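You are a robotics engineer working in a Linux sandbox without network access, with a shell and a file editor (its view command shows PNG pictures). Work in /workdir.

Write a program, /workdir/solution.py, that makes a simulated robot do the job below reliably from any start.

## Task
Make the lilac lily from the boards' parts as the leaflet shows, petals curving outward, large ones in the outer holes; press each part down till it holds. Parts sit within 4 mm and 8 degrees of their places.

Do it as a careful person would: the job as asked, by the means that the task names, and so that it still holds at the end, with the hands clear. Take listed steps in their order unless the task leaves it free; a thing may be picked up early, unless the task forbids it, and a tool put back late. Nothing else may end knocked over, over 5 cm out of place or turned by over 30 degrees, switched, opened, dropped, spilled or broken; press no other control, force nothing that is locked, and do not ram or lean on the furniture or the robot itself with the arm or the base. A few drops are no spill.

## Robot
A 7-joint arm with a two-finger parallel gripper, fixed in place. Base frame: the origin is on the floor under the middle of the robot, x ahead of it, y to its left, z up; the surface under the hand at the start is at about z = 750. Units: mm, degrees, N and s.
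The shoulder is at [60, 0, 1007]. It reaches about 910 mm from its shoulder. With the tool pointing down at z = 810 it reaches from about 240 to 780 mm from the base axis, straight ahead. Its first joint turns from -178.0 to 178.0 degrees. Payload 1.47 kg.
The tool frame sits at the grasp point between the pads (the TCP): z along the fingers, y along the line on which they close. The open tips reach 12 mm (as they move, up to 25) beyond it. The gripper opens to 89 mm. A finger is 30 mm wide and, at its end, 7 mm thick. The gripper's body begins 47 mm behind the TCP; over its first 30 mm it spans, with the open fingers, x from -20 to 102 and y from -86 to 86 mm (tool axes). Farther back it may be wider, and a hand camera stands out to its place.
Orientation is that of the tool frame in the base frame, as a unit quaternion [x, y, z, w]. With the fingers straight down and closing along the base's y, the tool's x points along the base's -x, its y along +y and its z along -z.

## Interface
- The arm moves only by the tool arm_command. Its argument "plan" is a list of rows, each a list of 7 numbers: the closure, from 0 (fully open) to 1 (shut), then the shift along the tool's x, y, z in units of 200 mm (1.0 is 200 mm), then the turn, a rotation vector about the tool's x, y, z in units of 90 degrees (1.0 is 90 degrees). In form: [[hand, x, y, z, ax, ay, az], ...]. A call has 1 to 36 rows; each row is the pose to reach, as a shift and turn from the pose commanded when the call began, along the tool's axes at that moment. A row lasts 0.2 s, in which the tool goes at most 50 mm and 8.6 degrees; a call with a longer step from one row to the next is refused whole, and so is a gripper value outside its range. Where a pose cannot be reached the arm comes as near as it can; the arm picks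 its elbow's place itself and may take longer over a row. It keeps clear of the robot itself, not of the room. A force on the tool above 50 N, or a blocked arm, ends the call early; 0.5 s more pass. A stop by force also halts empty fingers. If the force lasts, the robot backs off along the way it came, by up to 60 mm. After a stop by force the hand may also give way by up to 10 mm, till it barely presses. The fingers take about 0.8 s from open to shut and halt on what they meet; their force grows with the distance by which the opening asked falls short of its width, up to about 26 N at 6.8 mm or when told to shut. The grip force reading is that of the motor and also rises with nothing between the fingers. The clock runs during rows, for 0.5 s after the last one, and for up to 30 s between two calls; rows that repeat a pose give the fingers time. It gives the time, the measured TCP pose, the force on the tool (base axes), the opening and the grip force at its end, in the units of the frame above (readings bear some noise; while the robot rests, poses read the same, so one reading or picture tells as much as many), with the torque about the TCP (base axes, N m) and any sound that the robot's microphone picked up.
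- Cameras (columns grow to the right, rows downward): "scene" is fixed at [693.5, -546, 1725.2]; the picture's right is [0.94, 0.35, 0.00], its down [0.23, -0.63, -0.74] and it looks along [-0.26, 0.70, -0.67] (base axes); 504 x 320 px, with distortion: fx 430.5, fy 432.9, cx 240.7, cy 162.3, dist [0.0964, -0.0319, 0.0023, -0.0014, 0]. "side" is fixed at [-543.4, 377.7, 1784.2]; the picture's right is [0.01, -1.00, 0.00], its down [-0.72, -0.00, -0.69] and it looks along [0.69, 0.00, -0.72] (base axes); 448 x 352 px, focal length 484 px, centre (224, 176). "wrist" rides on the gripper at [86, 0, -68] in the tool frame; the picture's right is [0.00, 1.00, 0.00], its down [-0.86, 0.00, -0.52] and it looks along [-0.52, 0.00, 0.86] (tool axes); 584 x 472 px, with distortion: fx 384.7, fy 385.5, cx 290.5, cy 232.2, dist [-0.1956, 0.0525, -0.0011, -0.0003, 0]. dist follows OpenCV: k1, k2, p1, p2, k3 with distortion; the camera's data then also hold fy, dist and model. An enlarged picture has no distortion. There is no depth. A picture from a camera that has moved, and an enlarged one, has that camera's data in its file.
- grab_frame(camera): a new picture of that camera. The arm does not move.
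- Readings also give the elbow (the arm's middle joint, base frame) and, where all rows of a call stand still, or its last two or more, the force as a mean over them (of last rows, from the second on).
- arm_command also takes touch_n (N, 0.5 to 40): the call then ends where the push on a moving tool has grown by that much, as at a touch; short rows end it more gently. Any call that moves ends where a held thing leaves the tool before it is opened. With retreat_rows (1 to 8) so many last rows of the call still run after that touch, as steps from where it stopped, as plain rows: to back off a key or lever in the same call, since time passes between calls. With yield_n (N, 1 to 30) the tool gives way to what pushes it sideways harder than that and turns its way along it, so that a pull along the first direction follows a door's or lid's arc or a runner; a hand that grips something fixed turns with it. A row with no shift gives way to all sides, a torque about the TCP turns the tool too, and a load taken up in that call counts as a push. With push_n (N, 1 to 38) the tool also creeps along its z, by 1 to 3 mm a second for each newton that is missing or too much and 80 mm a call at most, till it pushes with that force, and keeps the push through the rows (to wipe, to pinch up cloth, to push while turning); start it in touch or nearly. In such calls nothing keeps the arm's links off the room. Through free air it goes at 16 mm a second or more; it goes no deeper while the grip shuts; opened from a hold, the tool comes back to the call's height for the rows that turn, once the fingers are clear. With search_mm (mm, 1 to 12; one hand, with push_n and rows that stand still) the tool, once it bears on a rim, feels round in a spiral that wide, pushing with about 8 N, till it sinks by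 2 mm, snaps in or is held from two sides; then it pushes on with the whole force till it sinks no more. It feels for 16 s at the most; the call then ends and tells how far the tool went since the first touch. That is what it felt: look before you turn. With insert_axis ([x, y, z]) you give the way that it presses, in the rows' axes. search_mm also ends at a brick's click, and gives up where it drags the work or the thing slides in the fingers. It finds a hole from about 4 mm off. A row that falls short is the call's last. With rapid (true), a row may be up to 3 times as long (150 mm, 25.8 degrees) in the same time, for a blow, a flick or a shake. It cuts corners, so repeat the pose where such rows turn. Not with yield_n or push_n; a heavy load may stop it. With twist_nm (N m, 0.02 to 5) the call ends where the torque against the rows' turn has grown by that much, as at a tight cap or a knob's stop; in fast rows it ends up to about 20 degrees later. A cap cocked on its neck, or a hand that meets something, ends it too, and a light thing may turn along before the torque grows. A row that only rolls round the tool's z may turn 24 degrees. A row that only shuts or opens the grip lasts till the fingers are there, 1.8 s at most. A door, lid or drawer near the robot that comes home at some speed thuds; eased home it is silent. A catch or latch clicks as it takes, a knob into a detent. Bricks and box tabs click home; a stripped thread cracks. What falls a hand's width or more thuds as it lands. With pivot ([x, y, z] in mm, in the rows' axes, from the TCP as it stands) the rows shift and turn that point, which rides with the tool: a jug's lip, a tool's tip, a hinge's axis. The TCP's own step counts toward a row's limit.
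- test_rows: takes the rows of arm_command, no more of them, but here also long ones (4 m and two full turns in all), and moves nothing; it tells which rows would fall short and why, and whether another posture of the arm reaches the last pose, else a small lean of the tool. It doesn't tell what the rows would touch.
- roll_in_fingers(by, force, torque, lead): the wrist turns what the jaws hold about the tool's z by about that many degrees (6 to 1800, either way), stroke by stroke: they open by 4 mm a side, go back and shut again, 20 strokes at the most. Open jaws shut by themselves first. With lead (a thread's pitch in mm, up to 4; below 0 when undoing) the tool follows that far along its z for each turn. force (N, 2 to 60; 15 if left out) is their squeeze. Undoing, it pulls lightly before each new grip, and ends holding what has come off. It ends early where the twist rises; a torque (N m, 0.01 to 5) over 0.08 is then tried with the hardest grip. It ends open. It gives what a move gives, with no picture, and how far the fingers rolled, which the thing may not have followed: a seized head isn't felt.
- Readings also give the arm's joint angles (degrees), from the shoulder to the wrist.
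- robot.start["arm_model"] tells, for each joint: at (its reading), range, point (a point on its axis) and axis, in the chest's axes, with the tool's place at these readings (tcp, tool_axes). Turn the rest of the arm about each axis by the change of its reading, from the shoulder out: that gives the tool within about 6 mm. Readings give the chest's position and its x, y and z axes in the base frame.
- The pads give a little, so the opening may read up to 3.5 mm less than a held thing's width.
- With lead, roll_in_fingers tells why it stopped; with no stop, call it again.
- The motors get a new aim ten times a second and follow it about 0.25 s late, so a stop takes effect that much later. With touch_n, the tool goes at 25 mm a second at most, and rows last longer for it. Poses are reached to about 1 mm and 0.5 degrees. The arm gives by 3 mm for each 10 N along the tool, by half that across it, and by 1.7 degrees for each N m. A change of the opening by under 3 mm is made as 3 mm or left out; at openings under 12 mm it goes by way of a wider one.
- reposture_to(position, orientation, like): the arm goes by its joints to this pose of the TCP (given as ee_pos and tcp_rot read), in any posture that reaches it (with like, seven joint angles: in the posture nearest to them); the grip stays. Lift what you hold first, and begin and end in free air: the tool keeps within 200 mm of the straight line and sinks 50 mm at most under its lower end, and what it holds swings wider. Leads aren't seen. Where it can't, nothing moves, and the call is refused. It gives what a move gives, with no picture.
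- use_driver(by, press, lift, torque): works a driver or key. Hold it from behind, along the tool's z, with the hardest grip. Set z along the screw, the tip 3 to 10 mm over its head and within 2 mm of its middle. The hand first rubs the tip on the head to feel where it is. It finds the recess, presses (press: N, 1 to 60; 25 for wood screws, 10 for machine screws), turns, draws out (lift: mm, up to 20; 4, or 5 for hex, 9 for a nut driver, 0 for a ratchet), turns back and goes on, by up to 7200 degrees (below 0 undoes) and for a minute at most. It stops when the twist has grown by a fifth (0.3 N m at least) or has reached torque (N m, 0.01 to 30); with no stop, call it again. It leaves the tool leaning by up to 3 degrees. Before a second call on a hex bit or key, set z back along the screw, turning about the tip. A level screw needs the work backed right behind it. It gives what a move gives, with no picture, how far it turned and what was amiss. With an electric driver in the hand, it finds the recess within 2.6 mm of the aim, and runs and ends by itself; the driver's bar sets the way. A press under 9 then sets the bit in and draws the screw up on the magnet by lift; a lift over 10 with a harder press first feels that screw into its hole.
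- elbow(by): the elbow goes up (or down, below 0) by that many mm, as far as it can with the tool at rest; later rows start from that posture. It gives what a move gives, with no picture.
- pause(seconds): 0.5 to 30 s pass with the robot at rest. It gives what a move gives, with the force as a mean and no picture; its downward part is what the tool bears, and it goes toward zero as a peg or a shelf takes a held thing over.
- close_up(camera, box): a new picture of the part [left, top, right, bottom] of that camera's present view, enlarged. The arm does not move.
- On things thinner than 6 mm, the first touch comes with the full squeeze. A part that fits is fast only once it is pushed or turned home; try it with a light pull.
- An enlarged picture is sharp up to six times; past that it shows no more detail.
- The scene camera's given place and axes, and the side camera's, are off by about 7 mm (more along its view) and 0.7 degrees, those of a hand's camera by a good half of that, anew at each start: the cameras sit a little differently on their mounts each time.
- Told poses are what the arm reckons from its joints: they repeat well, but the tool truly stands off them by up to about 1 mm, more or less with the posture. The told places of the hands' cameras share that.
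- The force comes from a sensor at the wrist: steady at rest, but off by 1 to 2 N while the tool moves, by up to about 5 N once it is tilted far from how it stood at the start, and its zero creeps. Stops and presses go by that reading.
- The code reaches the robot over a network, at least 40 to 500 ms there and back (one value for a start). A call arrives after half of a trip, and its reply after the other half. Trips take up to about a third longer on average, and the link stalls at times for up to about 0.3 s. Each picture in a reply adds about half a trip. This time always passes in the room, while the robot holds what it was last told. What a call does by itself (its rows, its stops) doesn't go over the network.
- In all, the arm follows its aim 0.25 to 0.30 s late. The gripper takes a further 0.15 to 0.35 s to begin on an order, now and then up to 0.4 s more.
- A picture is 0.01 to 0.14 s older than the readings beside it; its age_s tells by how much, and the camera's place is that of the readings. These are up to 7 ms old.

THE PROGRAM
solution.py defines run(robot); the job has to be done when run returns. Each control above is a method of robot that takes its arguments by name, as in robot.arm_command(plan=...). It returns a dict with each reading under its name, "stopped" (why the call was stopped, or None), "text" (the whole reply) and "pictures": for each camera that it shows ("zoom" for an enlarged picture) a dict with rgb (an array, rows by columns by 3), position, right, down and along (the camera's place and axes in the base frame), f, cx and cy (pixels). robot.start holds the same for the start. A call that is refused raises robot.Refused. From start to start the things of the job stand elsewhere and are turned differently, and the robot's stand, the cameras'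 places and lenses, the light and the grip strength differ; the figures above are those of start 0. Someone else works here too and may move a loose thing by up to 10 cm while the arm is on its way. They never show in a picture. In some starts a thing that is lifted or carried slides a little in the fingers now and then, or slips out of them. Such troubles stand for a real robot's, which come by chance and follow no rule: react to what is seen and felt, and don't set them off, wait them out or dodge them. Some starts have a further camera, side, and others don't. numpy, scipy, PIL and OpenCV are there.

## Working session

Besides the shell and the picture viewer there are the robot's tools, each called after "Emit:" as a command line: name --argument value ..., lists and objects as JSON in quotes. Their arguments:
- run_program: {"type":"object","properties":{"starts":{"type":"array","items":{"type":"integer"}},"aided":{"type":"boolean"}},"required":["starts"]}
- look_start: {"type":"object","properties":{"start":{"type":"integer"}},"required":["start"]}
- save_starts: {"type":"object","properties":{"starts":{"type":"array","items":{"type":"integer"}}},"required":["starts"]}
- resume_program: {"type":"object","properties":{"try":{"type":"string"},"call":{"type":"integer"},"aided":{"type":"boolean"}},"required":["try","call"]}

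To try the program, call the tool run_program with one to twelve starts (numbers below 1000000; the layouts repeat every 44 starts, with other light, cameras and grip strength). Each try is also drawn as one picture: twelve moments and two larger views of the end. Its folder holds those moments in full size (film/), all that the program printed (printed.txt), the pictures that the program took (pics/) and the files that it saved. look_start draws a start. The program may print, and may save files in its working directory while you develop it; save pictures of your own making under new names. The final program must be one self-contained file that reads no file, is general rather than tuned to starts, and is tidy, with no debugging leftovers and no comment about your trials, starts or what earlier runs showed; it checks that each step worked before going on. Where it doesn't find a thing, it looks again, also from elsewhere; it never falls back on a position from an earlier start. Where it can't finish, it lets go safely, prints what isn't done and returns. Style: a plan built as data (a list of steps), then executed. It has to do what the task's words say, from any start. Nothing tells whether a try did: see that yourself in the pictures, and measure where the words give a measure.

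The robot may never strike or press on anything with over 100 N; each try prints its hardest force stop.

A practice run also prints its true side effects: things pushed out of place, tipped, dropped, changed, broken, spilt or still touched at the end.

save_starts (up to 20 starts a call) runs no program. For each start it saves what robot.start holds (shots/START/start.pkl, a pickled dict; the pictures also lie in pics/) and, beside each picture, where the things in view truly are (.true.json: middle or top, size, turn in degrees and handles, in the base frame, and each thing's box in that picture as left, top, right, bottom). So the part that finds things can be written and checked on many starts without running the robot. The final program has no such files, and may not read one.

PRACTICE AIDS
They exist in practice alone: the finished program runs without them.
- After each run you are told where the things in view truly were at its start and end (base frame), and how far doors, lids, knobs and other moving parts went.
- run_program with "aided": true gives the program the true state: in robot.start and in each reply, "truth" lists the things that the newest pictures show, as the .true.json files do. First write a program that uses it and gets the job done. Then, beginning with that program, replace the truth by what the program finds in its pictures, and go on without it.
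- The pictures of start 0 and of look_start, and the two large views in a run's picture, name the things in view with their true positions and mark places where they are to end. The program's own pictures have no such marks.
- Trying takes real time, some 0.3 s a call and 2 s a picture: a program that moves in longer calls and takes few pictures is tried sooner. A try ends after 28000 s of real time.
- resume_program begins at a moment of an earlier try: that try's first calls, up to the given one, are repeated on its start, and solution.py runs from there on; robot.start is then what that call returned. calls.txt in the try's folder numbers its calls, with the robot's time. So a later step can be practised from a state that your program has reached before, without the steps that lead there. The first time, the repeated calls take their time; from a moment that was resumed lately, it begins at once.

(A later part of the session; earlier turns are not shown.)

```bash
cd /workdir && wc -l src/*.py && ls && cat /tmp/a.txt /tmp/b.txt 2>/dev/null | cut -c1-220 | head -150
```

```text
  184 src/10_geometry.py
   93 src/20_shapes.py
  100 src/25_kinds.py
  350 src/30_vision.py
  197 src/40_arm.py
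  238 src/50_bench.py
   92 src/60_grips.py
  212 src/70_planner.py
  237 src/80_hands.py
   38 src/90_plan.py
 1741 total
__pycache__
dev
exp
pics
runs
shots
solution.py
src
src019
start0
tools
view
== 4 holder at 703
leaf  | FAIL [[-0.0, -0.01, 1.0]] 0.2s
large | HOME c26 g0 w37 tilt 11>15 room 20,20 0.5s
large | rail[ 0. 15.]180 c57 g2 w10 tilt 0>4 room 2,9 1.3s | HOME c37 g14 w37 tilt 27>15 room 5,20 0.2s
large | rail[ 0. 15.]180 c129 g40 w7 tilt 55>50 room 20,6 1.6s | HOME c45 g20 w37 tilt 42>0 room 7,20 0.2s
small | peta c125 g26 w26 tilt 15>90 room 4,14 0.4s | HOME c41 g12 w27 tilt 0>0 room 20,2 0.2s
small | rail[  0. -45.]0 c80 g7 w10 tilt 0>4 room 6,8 1.5s | HOME c56 g21 w27 tilt 39>30 room 5,8 0.1s
small | rail[  0. -45.]0 c82 g32 w7 tilt 11>13 room 3,6 1.8s | peta c49 g14 w27 tilt 39>30 room 2,20 0.5s | HOME c40 g16 w27 tilt 0>0 room 20,4 0.2s
stame | HOME c28 g0 w20 tilt 14>15 room 20,3 16.5s
== 6 holder at 613
large | rail[-20.  15.]0 c38 g7 w9 tilt 9>12 room 13,6 1.1s | HOME c30 g4 w37 tilt 39>15 room 4,20 0.2s
large | rail[-20.  15.]0 c56 g12 w8 tilt 13>14 room 5,9 0.7s | HOME c36 g4 w37 tilt 39>15 room 4,20 0.1s
large | rail[ 40. -45.]0 c162 g40 w7 tilt 45>63 room 4,5 0.3s | HOME c43 g14 w37 tilt 42>0 room 4,20 0.1s
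small | rail[  0. -45.]0 c72 g16 w8 tilt 5>9 room 5,9 1.6s | HOME c56 g14 w27 tilt 39>30 room 2,5 0.2s
small | rail[ 0. 15.]0 c82 g2 w10 tilt 3>7 room 20,4 1.1s | HOME c60 g10 w27 tilt 47>30 room 4,4 0.3s
small | FAIL [[-0.65, -0.73, 0.21]] 1.4s
== 7 holder at 706
large | rail[ 0. 15.]180 c40 g7 w9 tilt 7>10 room 5,7 0.7s | HOME c36 g14 w37 tilt 42>0 room 4,20 0.1s
large | rail[ 0. 15.]180 c42 g2 w10 tilt 5>4 room 9,9 0.5s | HOME c34 g14 w37 tilt 12>30 room 5,20 0.1s
large | rail[ 0. 15.]180 c52 g2 w10 tilt 2>4 room 20,9 0.3s | HOME c35 g14 w37 tilt 12>30 room 5,20 0.1s
small | rail[ 0. 15.]180 c68 g2 w10 tilt 3>6 room 6,4 1.2s | HOME c50 g15 w27 tilt 39>30 room 2,5 0.1s
small | rail[-60. -45.]180 c69 g2 w9 tilt 2>6 room 20,4 3.4s | peta c35 g4 w27 tilt 47>30 room 3,20 0.8s | HOME c36 g16 w27 tilt 0>0 room 20,4 0.3s
small | rest25 c96 g40 w6 tilt 14>58 room 16,13 1.7s | rail[  0. -45.]180 c60 g7 w9 tilt 1>3 room 20,9 1.5s | peta c39 g4 w27 tilt 47>30 room 3,20 0.7s | HOME c44 g16 w27 tilt 0>0 room 20,4 0.2s
== 10 holder at 529
large | HOME c47 g9 w37 tilt 21>30 room 2,20 0.1s
large | rail[-40. -45.]180 c53 g2 w10 tilt 0>7 room 13,8 0.7s | HOME c36 g0 w37 tilt 54>0 room 3,20 0.1s
large | rail[-40. -45.]0 c61 g12 w10 tilt 10>8 room 4,7 0.4s | HOME c40 g14 w37 tilt 42>0 room 4,20 0.1s
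small | rail[-40. -45.]0 c67 g16 w8 tilt 2>9 room 2,9 1.1s | HOME c50 g14 w27 tilt 39>30 room 2,5 0.1s
small | rail[ 0. 15.]0 c69 g7 w10 tilt 3>5 room 11,8 0.7s | HOME c55 g10 w27 tilt 47>30 room 4,4 0.1s
small | rail[ 0. 15.]0 c89 g7 w10 tilt 5>6 room 20,8 0.4s | HOME c65 g10 w27 tilt 47>30 room 4,4 0.1s
== 13 holder at 622
large | HOME c17 g0 w37 tilt 4>0 room 16,20 0.2s
large | rail[40. 15.]180 c44 g7 w8 tilt 3>11 room 4,7 0.8s | HOME c37 g14 w37 tilt 27>15 room 5,20 0.2s
large | rail[ 0. 15.]180 c47 g7 w9 tilt 5>10 room 7,7 0.5s | HOME c40 g14 w37 tilt 42>0 room 4,20 0.1s
small | rail[  0. -45.]0 c59 g12 w7 tilt 1>12 room 5,6 1.8s | HOME c45 g14 w27 tilt 39>30 room 2,5 0.1s
small | rail[ 0. 15.]180 c82 g16 w8 tilt 15>9 room 3,9 0.9s | HOME c60 g15 w27 tilt 39>30 room 2,4 0.1s
small | rail[ 60. -45.]0 c115 g12 w9 tilt 5>10 room 19,4 1.1s | HOME c72 g20 w27 tilt 54>15 room 5,6 0.2s
== 17 holder at 452
large | HOME c14 g0 w37 tilt 3>0 room 20,20 0.3s
large | rail[ 0. 15.]0 c43 g12 w8 tilt 1>12 room 2,9 0.6s | HOME c33 g4 w37 tilt 39>15 room 4,20 0.1s
large | rail[  0. -45.]0 c55 g2 w10 tilt 1>6 room 18,9 0.5s | HOME c37 g14 w37 tilt 42>0 room 4,20 0.1s
small | rail[  0. -45.]0 c70 g2 w10 tilt 4>6 room 11,4 1.4s | HOME c51 g14 w27 tilt 39>30 room 2,5 0.2s
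small | rail[ 0. 15.]0 c82 g16 w8 tilt 9>11 room 3,9 1.5s | HOME c55 g10 w27 tilt 47>30 room 4,4 0.2s
small | rail[ 0. 15.]0 c92 g7 w10 tilt 1>6 room 6,8 0.4s | HOME c65 g10 w27 tilt 47>30 room 4,4 0.1s
== 19 holder at 429
large | HOME c20 g0 w37 tilt 4>0 room 18,20 0.2s
large | HOME c24 g0 w37 tilt 3>0 room 20,20 0.1s
large | rail[ 0. 15.]0 c47 g2 w10 tilt 9>6 room 8,9 0.3s | HOME c38 g4 w37 tilt 39>15 room 4,20 0.1s
small | rail[ 0. 15.]0 c96 g7 w9 tilt 4>3 room 4,9 2.7s | HOME c71 g14 w27 tilt 32>45 room 8,2 0.4s
small | rail[-60. -45.]0 c100 g12 w7 tilt 1>12 room 4,6 1.8s | HOME c64 g15 w27 tilt 39>30 room 2,4 0.2s
small | rail[  0. -45.]0 c137 g30 w6 tilt 22>13 room 3,11 1.4s | HOME c68 g21 w27 tilt 39>30 room 5,8 0.2s
== 23 holder at 451
large | rail[-20.  15.]0 c50 g7 w9 tilt 0>12 room 4,6 1.4s | HOME c34 g4 w37 tilt 39>15 room 4,20 0.1s
large | rail[-20.  15.]0 c63 g2 w10 tilt 1>7 room 20,8 1.0s | HOME c35 g4 w37 tilt 39>15 room 4,20 0.1s
large | rail[-20.  15.]0 c81 g32 w7 tilt 14>10 room 3,9 0.5s | HOME c42 g4 w37 tilt 39>15 room 4,20 0.1s
small | peta c130 g14 w27 tilt 43>75 room 2,20 0.7s | HOME c43 g12 w27 tilt 0>0 room 20,2 0.3s
small | rail[  0. -45.]0 c89 g2 w10 tilt 6>6 room 20,4 2.1s | HOME c61 g15 w27 tilt 39>30 room 2,4 0.2s
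small | rail[  0. -45.]0 c100 g7 w9 tilt 6>14 room 5,3 1.0s | HOME c65 g15 w27 tilt 54>15 room 2,5 0.1s
== 24 holder at 631
large | HOME c16 g0 w37 tilt 3>0 room 19,20 0.2s
large | HOME c16 g0 w37 tilt 4>0 room 20,20 0.1s
large | rail[-20. -45.]180 c49 g2 w10 tilt 1>7 room 18,8 0.4s | HOME c33 g6 w37 tilt 24>30 room 4,17 0.1s
small | HOME c53 g12 w27 tilt 5>0 room 20,2 0.3s
small | rail[  0. -45.]180 c71 g16 w8 tilt 5>11 room 2,9 0.9s | HOME c57 g10 w27 tilt 47>30 room 6,4 0.2s
small | rail[ 60. -45.]0 c157 g40 w7 tilt 3>45 room 2,10 1.0s | HOME c76 g15 w27 tilt 54>15 room 2,5 0.2s
== 28 holder at 562
large | HOME c13 g0 w37 tilt 4>0 room 20,20 0.1s
large | rail[60. 15.]0 c69 g2 w10 tilt 2>6 room 20,9 0.3s | HOME c37 g4 w37 tilt 39>15 room 4,20 0.1s
large | FAIL [] 0.0s
small | rail[60. 15.]0 c99 g7 w10 tilt 0>6 room 4,8 1.1s | HOME c55 g14 w27 tilt 32>45 room 8,5 0.1s
small | rail[ 60. -45.]0 c111 g16 w7 tilt 5>8 room 6,10 1.1s | HOME c63 g15 w27 tilt 39>30 room 2,4 0.1s
small | FAIL [[-0.83, -0.52, 0.21]] 1.0s
```

```bash
cd /workdir && cat src/10_geometry.py src/20_shapes.py src/25_kinds.py
```

```text
"""Builds the chenille lily: stem, leaf pair, calyx, large petals, small petals, stamens.

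Every thing is found by fitting its shape to the wrist camera's pictures. A part that cannot go
home in the grip that it can be picked up with is first stood up elsewhere and gripped anew.
Poses are 4 x 4 matrices in the base frame; units are mm, degrees and N.
"""
from collections import namedtuple
from functools import lru_cache
from itertools import product

import cv2
import numpy as np
from scipy.spatial import cKDTree
from scipy.spatial.transform import Rotation

# ---------------------------------------------------------------- geometry

TABLE = 750.0
X, Y, Z = np.eye(3)


def length(v):
    return np.linalg.norm(v, axis=-1)


def unit(v):
    return np.asarray(v, float) / (length(v)[..., None] + 1e-12)


def spin(axis, degrees):
    """The turn about axis 0, 1 or 2; an array of angles gives an array of poses."""
    a = np.radians(np.asarray(degrees, float))
    i, j = (axis + 1) % 3, (axis + 2) % 3
    pose = np.zeros(a.shape + (4, 4))
    pose[..., axis, axis] = pose[..., 3, 3] = 1
    pose[..., i, i] = pose[..., j, j] = np.cos(a)
    pose[..., j, i] = np.sin(a)
    pose[..., i, j] = -pose[..., j, i]
    return pose


def shift(offset):
    return frame(np.eye(3), offset)


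def frame(axes, origin=(0, 0, 0)):
    pose = np.eye(4)
    pose[:3, :3], pose[:3, 3] = axes, origin
    return pose


def twist(motion):
    """The pose for a shift (first three numbers) and a rotation vector (last three)."""
    return frame(Rotation.from_rotvec(motion[3:6], degrees=True).as_matrix(), motion[:3])


def untwist(pose):
    return np.r_[pose[:3, 3], Rotation.from_matrix(pose[:3, :3]).as_rotvec(degrees=True)]


def about(point, motion):
    return shift(point) @ motion @ shift(-np.asarray(point))


def aligning(a, b):
    """The least turn that takes direction a to direction b."""
    axis = np.cross(a, b) + 1e-9 * X
    return twist(np.r_[0, 0, 0, unit(axis) * between(a, b)])


def between(a, b):
    return np.degrees(np.arccos(np.clip((unit(a) * unit(b)).sum(-1), -1, 1)))


def turn_between(a, b):
    trace = (a[..., :3, :3] * b[..., :3, :3]).sum((-1, -2))
    return np.degrees(np.arccos(np.clip((trace - 1) / 2, -1, 1)))


def heading(v):
    return np.degrees(np.arctan2(v[..., 1], v[..., 0]))


def wrap(degrees, period=360):
    return (degrees + period / 2) % period - period / 2


def apply(pose, points):
    return np.asarray(points) @ pose[:3, :3].T + pose[:3, 3]


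inverse = np.linalg.inv

# ---------------------------------------------------------------- the robot's shape

SHOULDER = np.array([60.0, 0, 1007])
UPPER_ARM = np.array([52.5, 0, 293])
FOREARM = np.array([-77.5, 0, 342.5])
HAND = np.array([-76, 0, 246.8])
JOINT_LOW = np.array([-130, -55, -110, 32, -172, -78, -172])
JOINT_HIGH = np.array([160, 105, 110, 162, 172, 145, 172])
OPEN = 88.8
CAMERA = shift([86.5, 0, -68]) @ spin(1, -31.1) @ spin(2, 90)


def forward(q):
    """The tool's pose, the elbow and the wrist for joint angles q, or for an array of them."""
    q = np.moveaxis(np.asarray(q, float), -1, 0)
    elbow = shift(SHOULDER) @ spin(2, q[0]) @ spin(1, q[1]) @ spin(2, q[2]) @ shift(UPPER_ARM)
    wrist = elbow @ spin(1, q[3]) @ shift(FOREARM)
    tool = wrist @ spin(2, q[4]) @ spin(1, q[5]) @ shift(HAND) @ spin(2, q[6] + 180)
    return tool, elbow[..., :3, 3], wrist[..., :3, 3]


def postures(tool):
    """Joint angles that reach a pose, sampled over the last joint."""
    q7 = np.arange(-164.0, 165, 2)
    hand = tool @ spin(2, -180 - q7)
    reach = tool[:3, 3] - hand[:, :3, :3] @ HAND - SHOULDER
    bend = (length(reach) ** 2 - UPPER_ARM @ UPPER_ARM - FOREARM @ FOREARM) / (
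        2 * length(UPPER_ARM) * length(FOREARM))
    q7, hand, reach, bend = (a[abs(bend) < 1] for a in (q7, hand, reach, bend))
    if not len(q7):
        return np.zeros((0, 7))
    q4 = np.degrees(np.arccos(bend)) + between(UPPER_ARM, FOREARM)
    in_forearm = spin(1, -q4)[:, :3, :3] @ UPPER_ARM + FOREARM
    in_hand = np.einsum("nji,nj->ni", hand[:, :3, :3], reach)
    cosine = in_forearm[:, 2] / np.hypot(in_hand[:, 0], in_hand[:, 2])
    found = []
    for wrist_side in (1, -1):
        q6 = wrap(np.degrees(wrist_side * np.arccos(cosine.clip(-1, 1))
                             - np.arctan2(in_hand[:, 0], in_hand[:, 2])))
        q5 = wrap(heading(in_forearm)
                  - heading(np.einsum("nij,nj->ni", spin(1, q6)[:, :3, :3], in_hand)))
        upper = hand @ spin(1, -q6) @ spin(2, -q5) @ spin(1, -q4)
        for side in (1, -1):
            q1, q2 = heading(side * upper[:, :3, 2]), side * between(upper[:, :3, 2], Z)
            q3 = heading(side * upper[:, 2, :2] * [-1, 1])
            found.append(np.c_[q1, q2, q3, q4, q5, q6, q7][abs(cosine) < 1])
    q = np.vstack(found)
    return q[((q > JOINT_LOW) & (q < JOINT_HIGH)).all(1)]


def awkwardness(q):
    """A cost that is low with the elbow up and the joints well inside their ranges."""
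    room = np.minimum(q - JOINT_LOW, JOINT_HIGH - q)
    return 0.5 * abs(q[..., 2]) + 0.1 * abs(q[..., 4]) + np.maximum(0, 18 - room).sum(-1)


def track(q, goal):
    """The joint angles that a straight move from q to the goal ends in, or None."""
    for _ in range(25):
        poses = forward(q + 0.01 * np.eye(8, 7, -1))[0]
        error = untwist(inverse(poses[0]) @ goal) / [17, 17, 17, 1, 1, 1]
        if length(error) < 0.03:
            return q if ((q > JOINT_LOW) & (q < JOINT_HIGH)).all() else None
        change = inverse(poses[0]) @ poses[1:] * 100
        slope = np.c_[change[:, :3, 3] / 17, np.degrees(change[:, [2, 0, 1], [1, 2, 0]])]
        step = slope @ np.linalg.solve(slope.T @ slope + 1e-4 * np.eye(6), error)
        q = q + step * min(1, 8 / abs(step).max())
    return None


def tip_depth(opening):
    return np.sqrt(55 ** 2 - (opening / 2 - 8.2) ** 2) - 30.2


def hand_boxes(opening):
    """The +y half of the hand as boxes in the tool frame, each with the room that it is given."""
    y, z = opening / 2, tip_depth(opening)
    boxes = np.array([
        [-15, y, z - 38, 15, y + 6.5, z, 0],                  # pad
        [-8, y + 6, z - 42, 8, y + 13.5, z - 7, 0],           # finger
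        [-14, y + 2, z - 75, 14, y + 20, z - 40, 1],          # knuckles
        [-12, y + 2, z - 75, 12, y + 28, z - 51, 1],
        [-7, 20, z - 98, 7, 0.8 * y + 55, z - 60, 2],         # outer link
        [-26, -50, -80, 26, 50, -47, 3],                      # body
        [-37, -52, -160, 37, 52, -80, 6],
        [-57, -17, -125, 0, 17, -80, 6],                      # plug
        [72, -17, -85, 101, 17, -57, 4],                      # camera
        [0, -17, -125, 114, 17, -76, 4]])
    return boxes[:, :3], boxes[:, 3:6], boxes[:, 6]


# ---------------------------------------------------------------- shapes

class Shape:
    """A body made of convex pieces, with points all over its skin and holes in its top."""

    def __init__(self):
        self.corners = np.zeros((0, 3))
        self.pieces = []
        self.skin = np.zeros((0, 3))
        self.holes = np.zeros((0, 3))

    def add(self, grid, skin):
        index = len(self.corners) + np.arange(grid.size // 3).reshape(grid.shape[:-1])
        self.corners = np.vstack([self.corners, grid.reshape(-1, 3)])
        skin = np.vstack([self.skin, skin.reshape(-1, 3)])
        self.skin = skin[np.unique(np.round(skin / 2.5), axis=0, return_index=True)[1]]
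        self.middle = self.skin.mean(0)
        return index

    def box(self, low, high, spacing=4):
        ticks = [np.linspace(a, b, int((b - a) / spacing) + 2) for a, b in zip(low, high)]
        grid = np.stack(np.meshgrid(*ticks), -1).reshape(-1, 3)
        outside = (grid == high).any(1) | (grid == low)[:, :2].any(1)
        corners = np.array(list(product(*map(np.linspace, low, high, (5, 5, 2)))))
        self.pieces.append(self.add(corners, grid[outside]))
        return self

    def turned(self, profile, sides=16):
        """A body of revolution about z from (radius, height) pairs."""
        def rings(radius, height, count):
            a = np.arange(count) * 2 * np.pi / count
            return np.stack([np.outer(radius, np.cos(a)), np.outer(radius, np.sin(a)),
                             np.outer(height, np.ones(count))], -1)

        radius, height = np.array(profile, float).T
        capped = np.c_[np.r_[0, radius, 0], np.r_[height[0], height, height[-1]]]
        fine = np.vstack([np.linspace(a, b, int(length(b - a) / 4) + 2)
                          for a, b in zip(capped, capped[1:])])
        index = self.add(rings(radius * 2 / (1 + np.cos(np.pi / sides)), height, sides),
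                         rings(*fine.T, sides))
        self.pieces += [index[k:k + 2].ravel() for k in range(len(radius) - 1)]
        return self

    def blade(self, blade, yaw=0):
        """A curved, cupped blade with round edges that grows upward and toward +y."""
        spine, normal = blade_spine(blade)
        width, across = np.array(blade.widths), np.linspace(-1, 1, 5)
        cup = blade.cup[0] * width + blade.cup[1] * width ** 2 / 10
        sheet = (spine[:, None] + np.outer(width, across)[..., None] * X
                 + np.outer(cup, across ** 2)[..., None] * normal[:, None])
        a = np.arange(8)[:, None] * np.pi / 4
        pile = 1.04 * blade.pile * (np.cos(a) * X + np.sin(a) * normal[:, None, None])
        grid = apply(spin(2, yaw), sheet[:, :, None] + pile)
        index = self.add(grid, np.vstack([grid, (grid[1:] + grid[:-1]) / 2])[:, :, ::2])
        self.pieces += [index[k:k + 2, j:j + 2].ravel()
                        for k in range(len(width) - 1) for j in range(4)]
        return self

    def drilled(self, holes):
        self.holes = np.array(holes, float)
        return self

    def sample(self, count):
        """So many points, spread evenly over the skin."""
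        chosen, distance = [], length(self.skin - self.middle)
        for _ in range(count):
            chosen.append(self.skin[distance.argmax()])
            reach = length(self.skin - chosen[-1])
            distance = np.minimum(distance, reach) if len(chosen) > 1 else reach
        return np.array(chosen)


Blade = namedtuple("Blade", "root length bend pile cup widths")


def blade_spine(blade):
    """Points along a blade's middle line, and the normals of its inner face there."""
    t = np.linspace(0, 1, 2 * len(blade.widths) - 1)
    lean = np.radians(np.polyval(blade.bend, t))
    steps = np.c_[0 * t, np.sin(lean), np.cos(lean)][1::2] * blade.length / (len(blade.widths) - 1)
    spine = np.cumsum(np.vstack([np.r_[0, blade.root], steps]), 0)
    return spine, np.c_[0 * t, -np.cos(lean), np.sin(lean)][::2]


LARGE_BLADE = Blade((-0.57, 22.23), 89.97, (66.87, 20.77, 23.71), 2.36, (0.31, 0.03),
                    (1.7, 5.7, 9.1, 11.9, 14.3, 15.5, 15.9, 16.2, 16.1, 14.8, 12.3, 8.0, 1.3))
SMALL_BLADE = Blade((-0.1, 23.6), 76.23, (83.29, -13.64, 9.53), 2.45, (0.36, -0.04),
                    (1.7, 4.2, 6.4, 8.1, 9.8, 10.7, 10.9, 11.0, 11.0, 10.0, 8.4, 5.3, 0.8))
LEAF_BLADE = Blade((7.49, 4.0), 63.16, (44.64, 7.47, 59.24), 2.5, (0, 0.29),
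                   (0, 2.9, 4.7, 6.4, 7.9, 8.6, 8.9, 9.0, 8.9, 8.0, 6.6, 4.3, 0.6))
PEG = [(1.9, 0), (2.7, 1), (2.7, 9), (2.7, 18.6), (3.9, 19.2), (3.9, 21.2), (2.7, 22)]


# ---------------------------------------------------------------- the things of the job

def lilac(view):
    r, g, b = view.channels
    return (r + b > 2.22 * g + 4) & (b > 0.93 * r)


def green(view):
    r, g, b = view.channels
    return (r + b < 1.58 * g - 2) & (r < 0.87 * g)


def wood(view):
    r, g, b = view.channels
    return (r - b > 0.34 * g + 3) & (r > 1.06 * g) & (r < 1.8 * g)


def greyness(view):
    """The brightness of pixels that have no colour, else 0."""
    r, g, b = view.channels
    return g * ((abs(r - b) < 0.29 * g) & (abs(r + b - 2 * g) < 0.2 * g))


def pale(view):
    return greyness(view) > np.clip(1.8 * np.percentile(view.channels[1], 15), 65, 110)


def white(view):
    """Slender things that are grey or white and brighter than the table around them, or lilac."""
    grey, size = greyness(view), int(0.1 * view.focus)
    ground = cv2.morphologyEx(grey, cv2.MORPH_OPEN, np.ones((size | 1, size | 1)))
    found = ((grey > 1.2 * ground + 5) & (grey > 45) | lilac(view)).astype(np.uint8)
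    brush = cv2.getStructuringElement(cv2.MORPH_ELLIPSE, (size // 14 | 3,) * 2)
    return cv2.morphologyEx(cv2.medianBlur(found, 3), cv2.MORPH_CLOSE, brush)


def ring(radius, first, height):
    return [apply(spin(2, first + yaw), [radius, 0, height]) for yaw in (0, 120, 240)]


def board():
    return Shape().box((-120, -75, 6), (120, 75, 8), 5)


# How far a thing may be from where it is thought to be: shifts, turns, squash.
LOOSE = (15, 15, 15, 20, 20, 20, 0)
FLAT = (15, 15, 0.1, 0.05, 0.05, 10, 0)
SETTLED = (0.3, 0.3, 0.2, 0.02, 0.02, 0.5, 0)
NUDGED = (1, 1, 1, 3, 3, 3, 0)
IN_HAND = (1, 0.7, 4, 3, 4, 3, 0.1)

# likely: the share of its outline that has to match for a thing to count as seen.
Kind = namedtuple("Kind", "name colour shape freedom likely", defaults=[0.45])
HOLDER = Kind("holder", pale, Shape().turned([(55, 10), (55, 15), (54, 16), (13, 16), (13, 50)], 64)
              .drilled([(0, 0, 47.5)]), FLAT)
PETAL_BOARD = Kind("petal board", wood, board().box((-87, 3, 8), (87, 27, 26))
                   .box((-87, -57, 8), (87, -33, 26))
                   .drilled(list(product((-75, 0, 75), (15, -45), [24.5]))), FLAT)
STEM_BOARD = Kind("stem board", wood, board().box((-97, 23, 8), (-73, 47, 36))
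                  .box((58, -52, 8), (82, -28, 26)).box((32, 35, 8), (38, 41, 24))
                  .box((-13, -38, 8), (-7, -32, 24))
                  .drilled([(-85, 35, 34.5), (70, -40, 24.5)]), FLAT)
STEM = Kind("stem", green, Shape().turned([(3, 0), (3, 25), (3, 53), (6, 59), (6, 75), (3, 75.1),
                                           (3, 95), (3, 115), (3, 139), (2.2, 140)]), LOOSE)
LEAVES = Kind("leaf pair", green, Shape().turned([(7, 0), (7, 10), (7, 20)], 24)
              .blade(LEAF_BLADE, 90).blade(LEAF_BLADE, -90).drilled([(0, 0, 18.5)]), LOOSE)
CALYX = Kind("calyx", green, Shape().turned([(7.5, 0), (7.5, 10), (23, 18), (23, 38)], 40)
             .drilled(ring(16.5, 90, 36.5) + ring(10.5, 30, 36.5) + [(0, 0, 36.5)]), LOOSE)
LARGE = Kind("large petal", lilac, Shape().turned(PEG).blade(LARGE_BLADE), LOOSE)
SMALL = Kind("small petal", lilac, Shape().turned(PEG).blade(SMALL_BLADE), LOOSE)
STAMENS = Kind("stamen bunch", white,
               Shape().turned(PEG + [(3, 40), (3, 56), (9.5, 92), (10, 100), (8, 104)]), LOOSE, 0.3)


class Thing:
    """One thing of a kind. While it is held, it may be squashed to `scale` along `pinch`."""

    def __init__(self, kind, pose, pinch=X, scale=1.0):
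        self.kind, self.pose, self.pinch, self.scale = kind, pose, pinch, scale

    @property
    def placing(self):
        squash = frame(np.eye(3) + (self.scale - 1) * np.outer(self.pinch, self.pinch))
        return self.pose @ about(self.kind.shape.middle, squash)

    @property
    def foot(self):
        """The pose of its lower end, which a squash may shift and lean."""
        placing = self.placing
        return frame((aligning(self.pose[:3, 2], placing[:3, 2]) @ self.pose)[:3, :3], placing[:3, 3])

    @property
    def middle(self):
        return apply(self.pose, self.kind.shape.middle)

    @property
    def skin(self):
        return apply(self.placing, self.kind.shape.skin)
```

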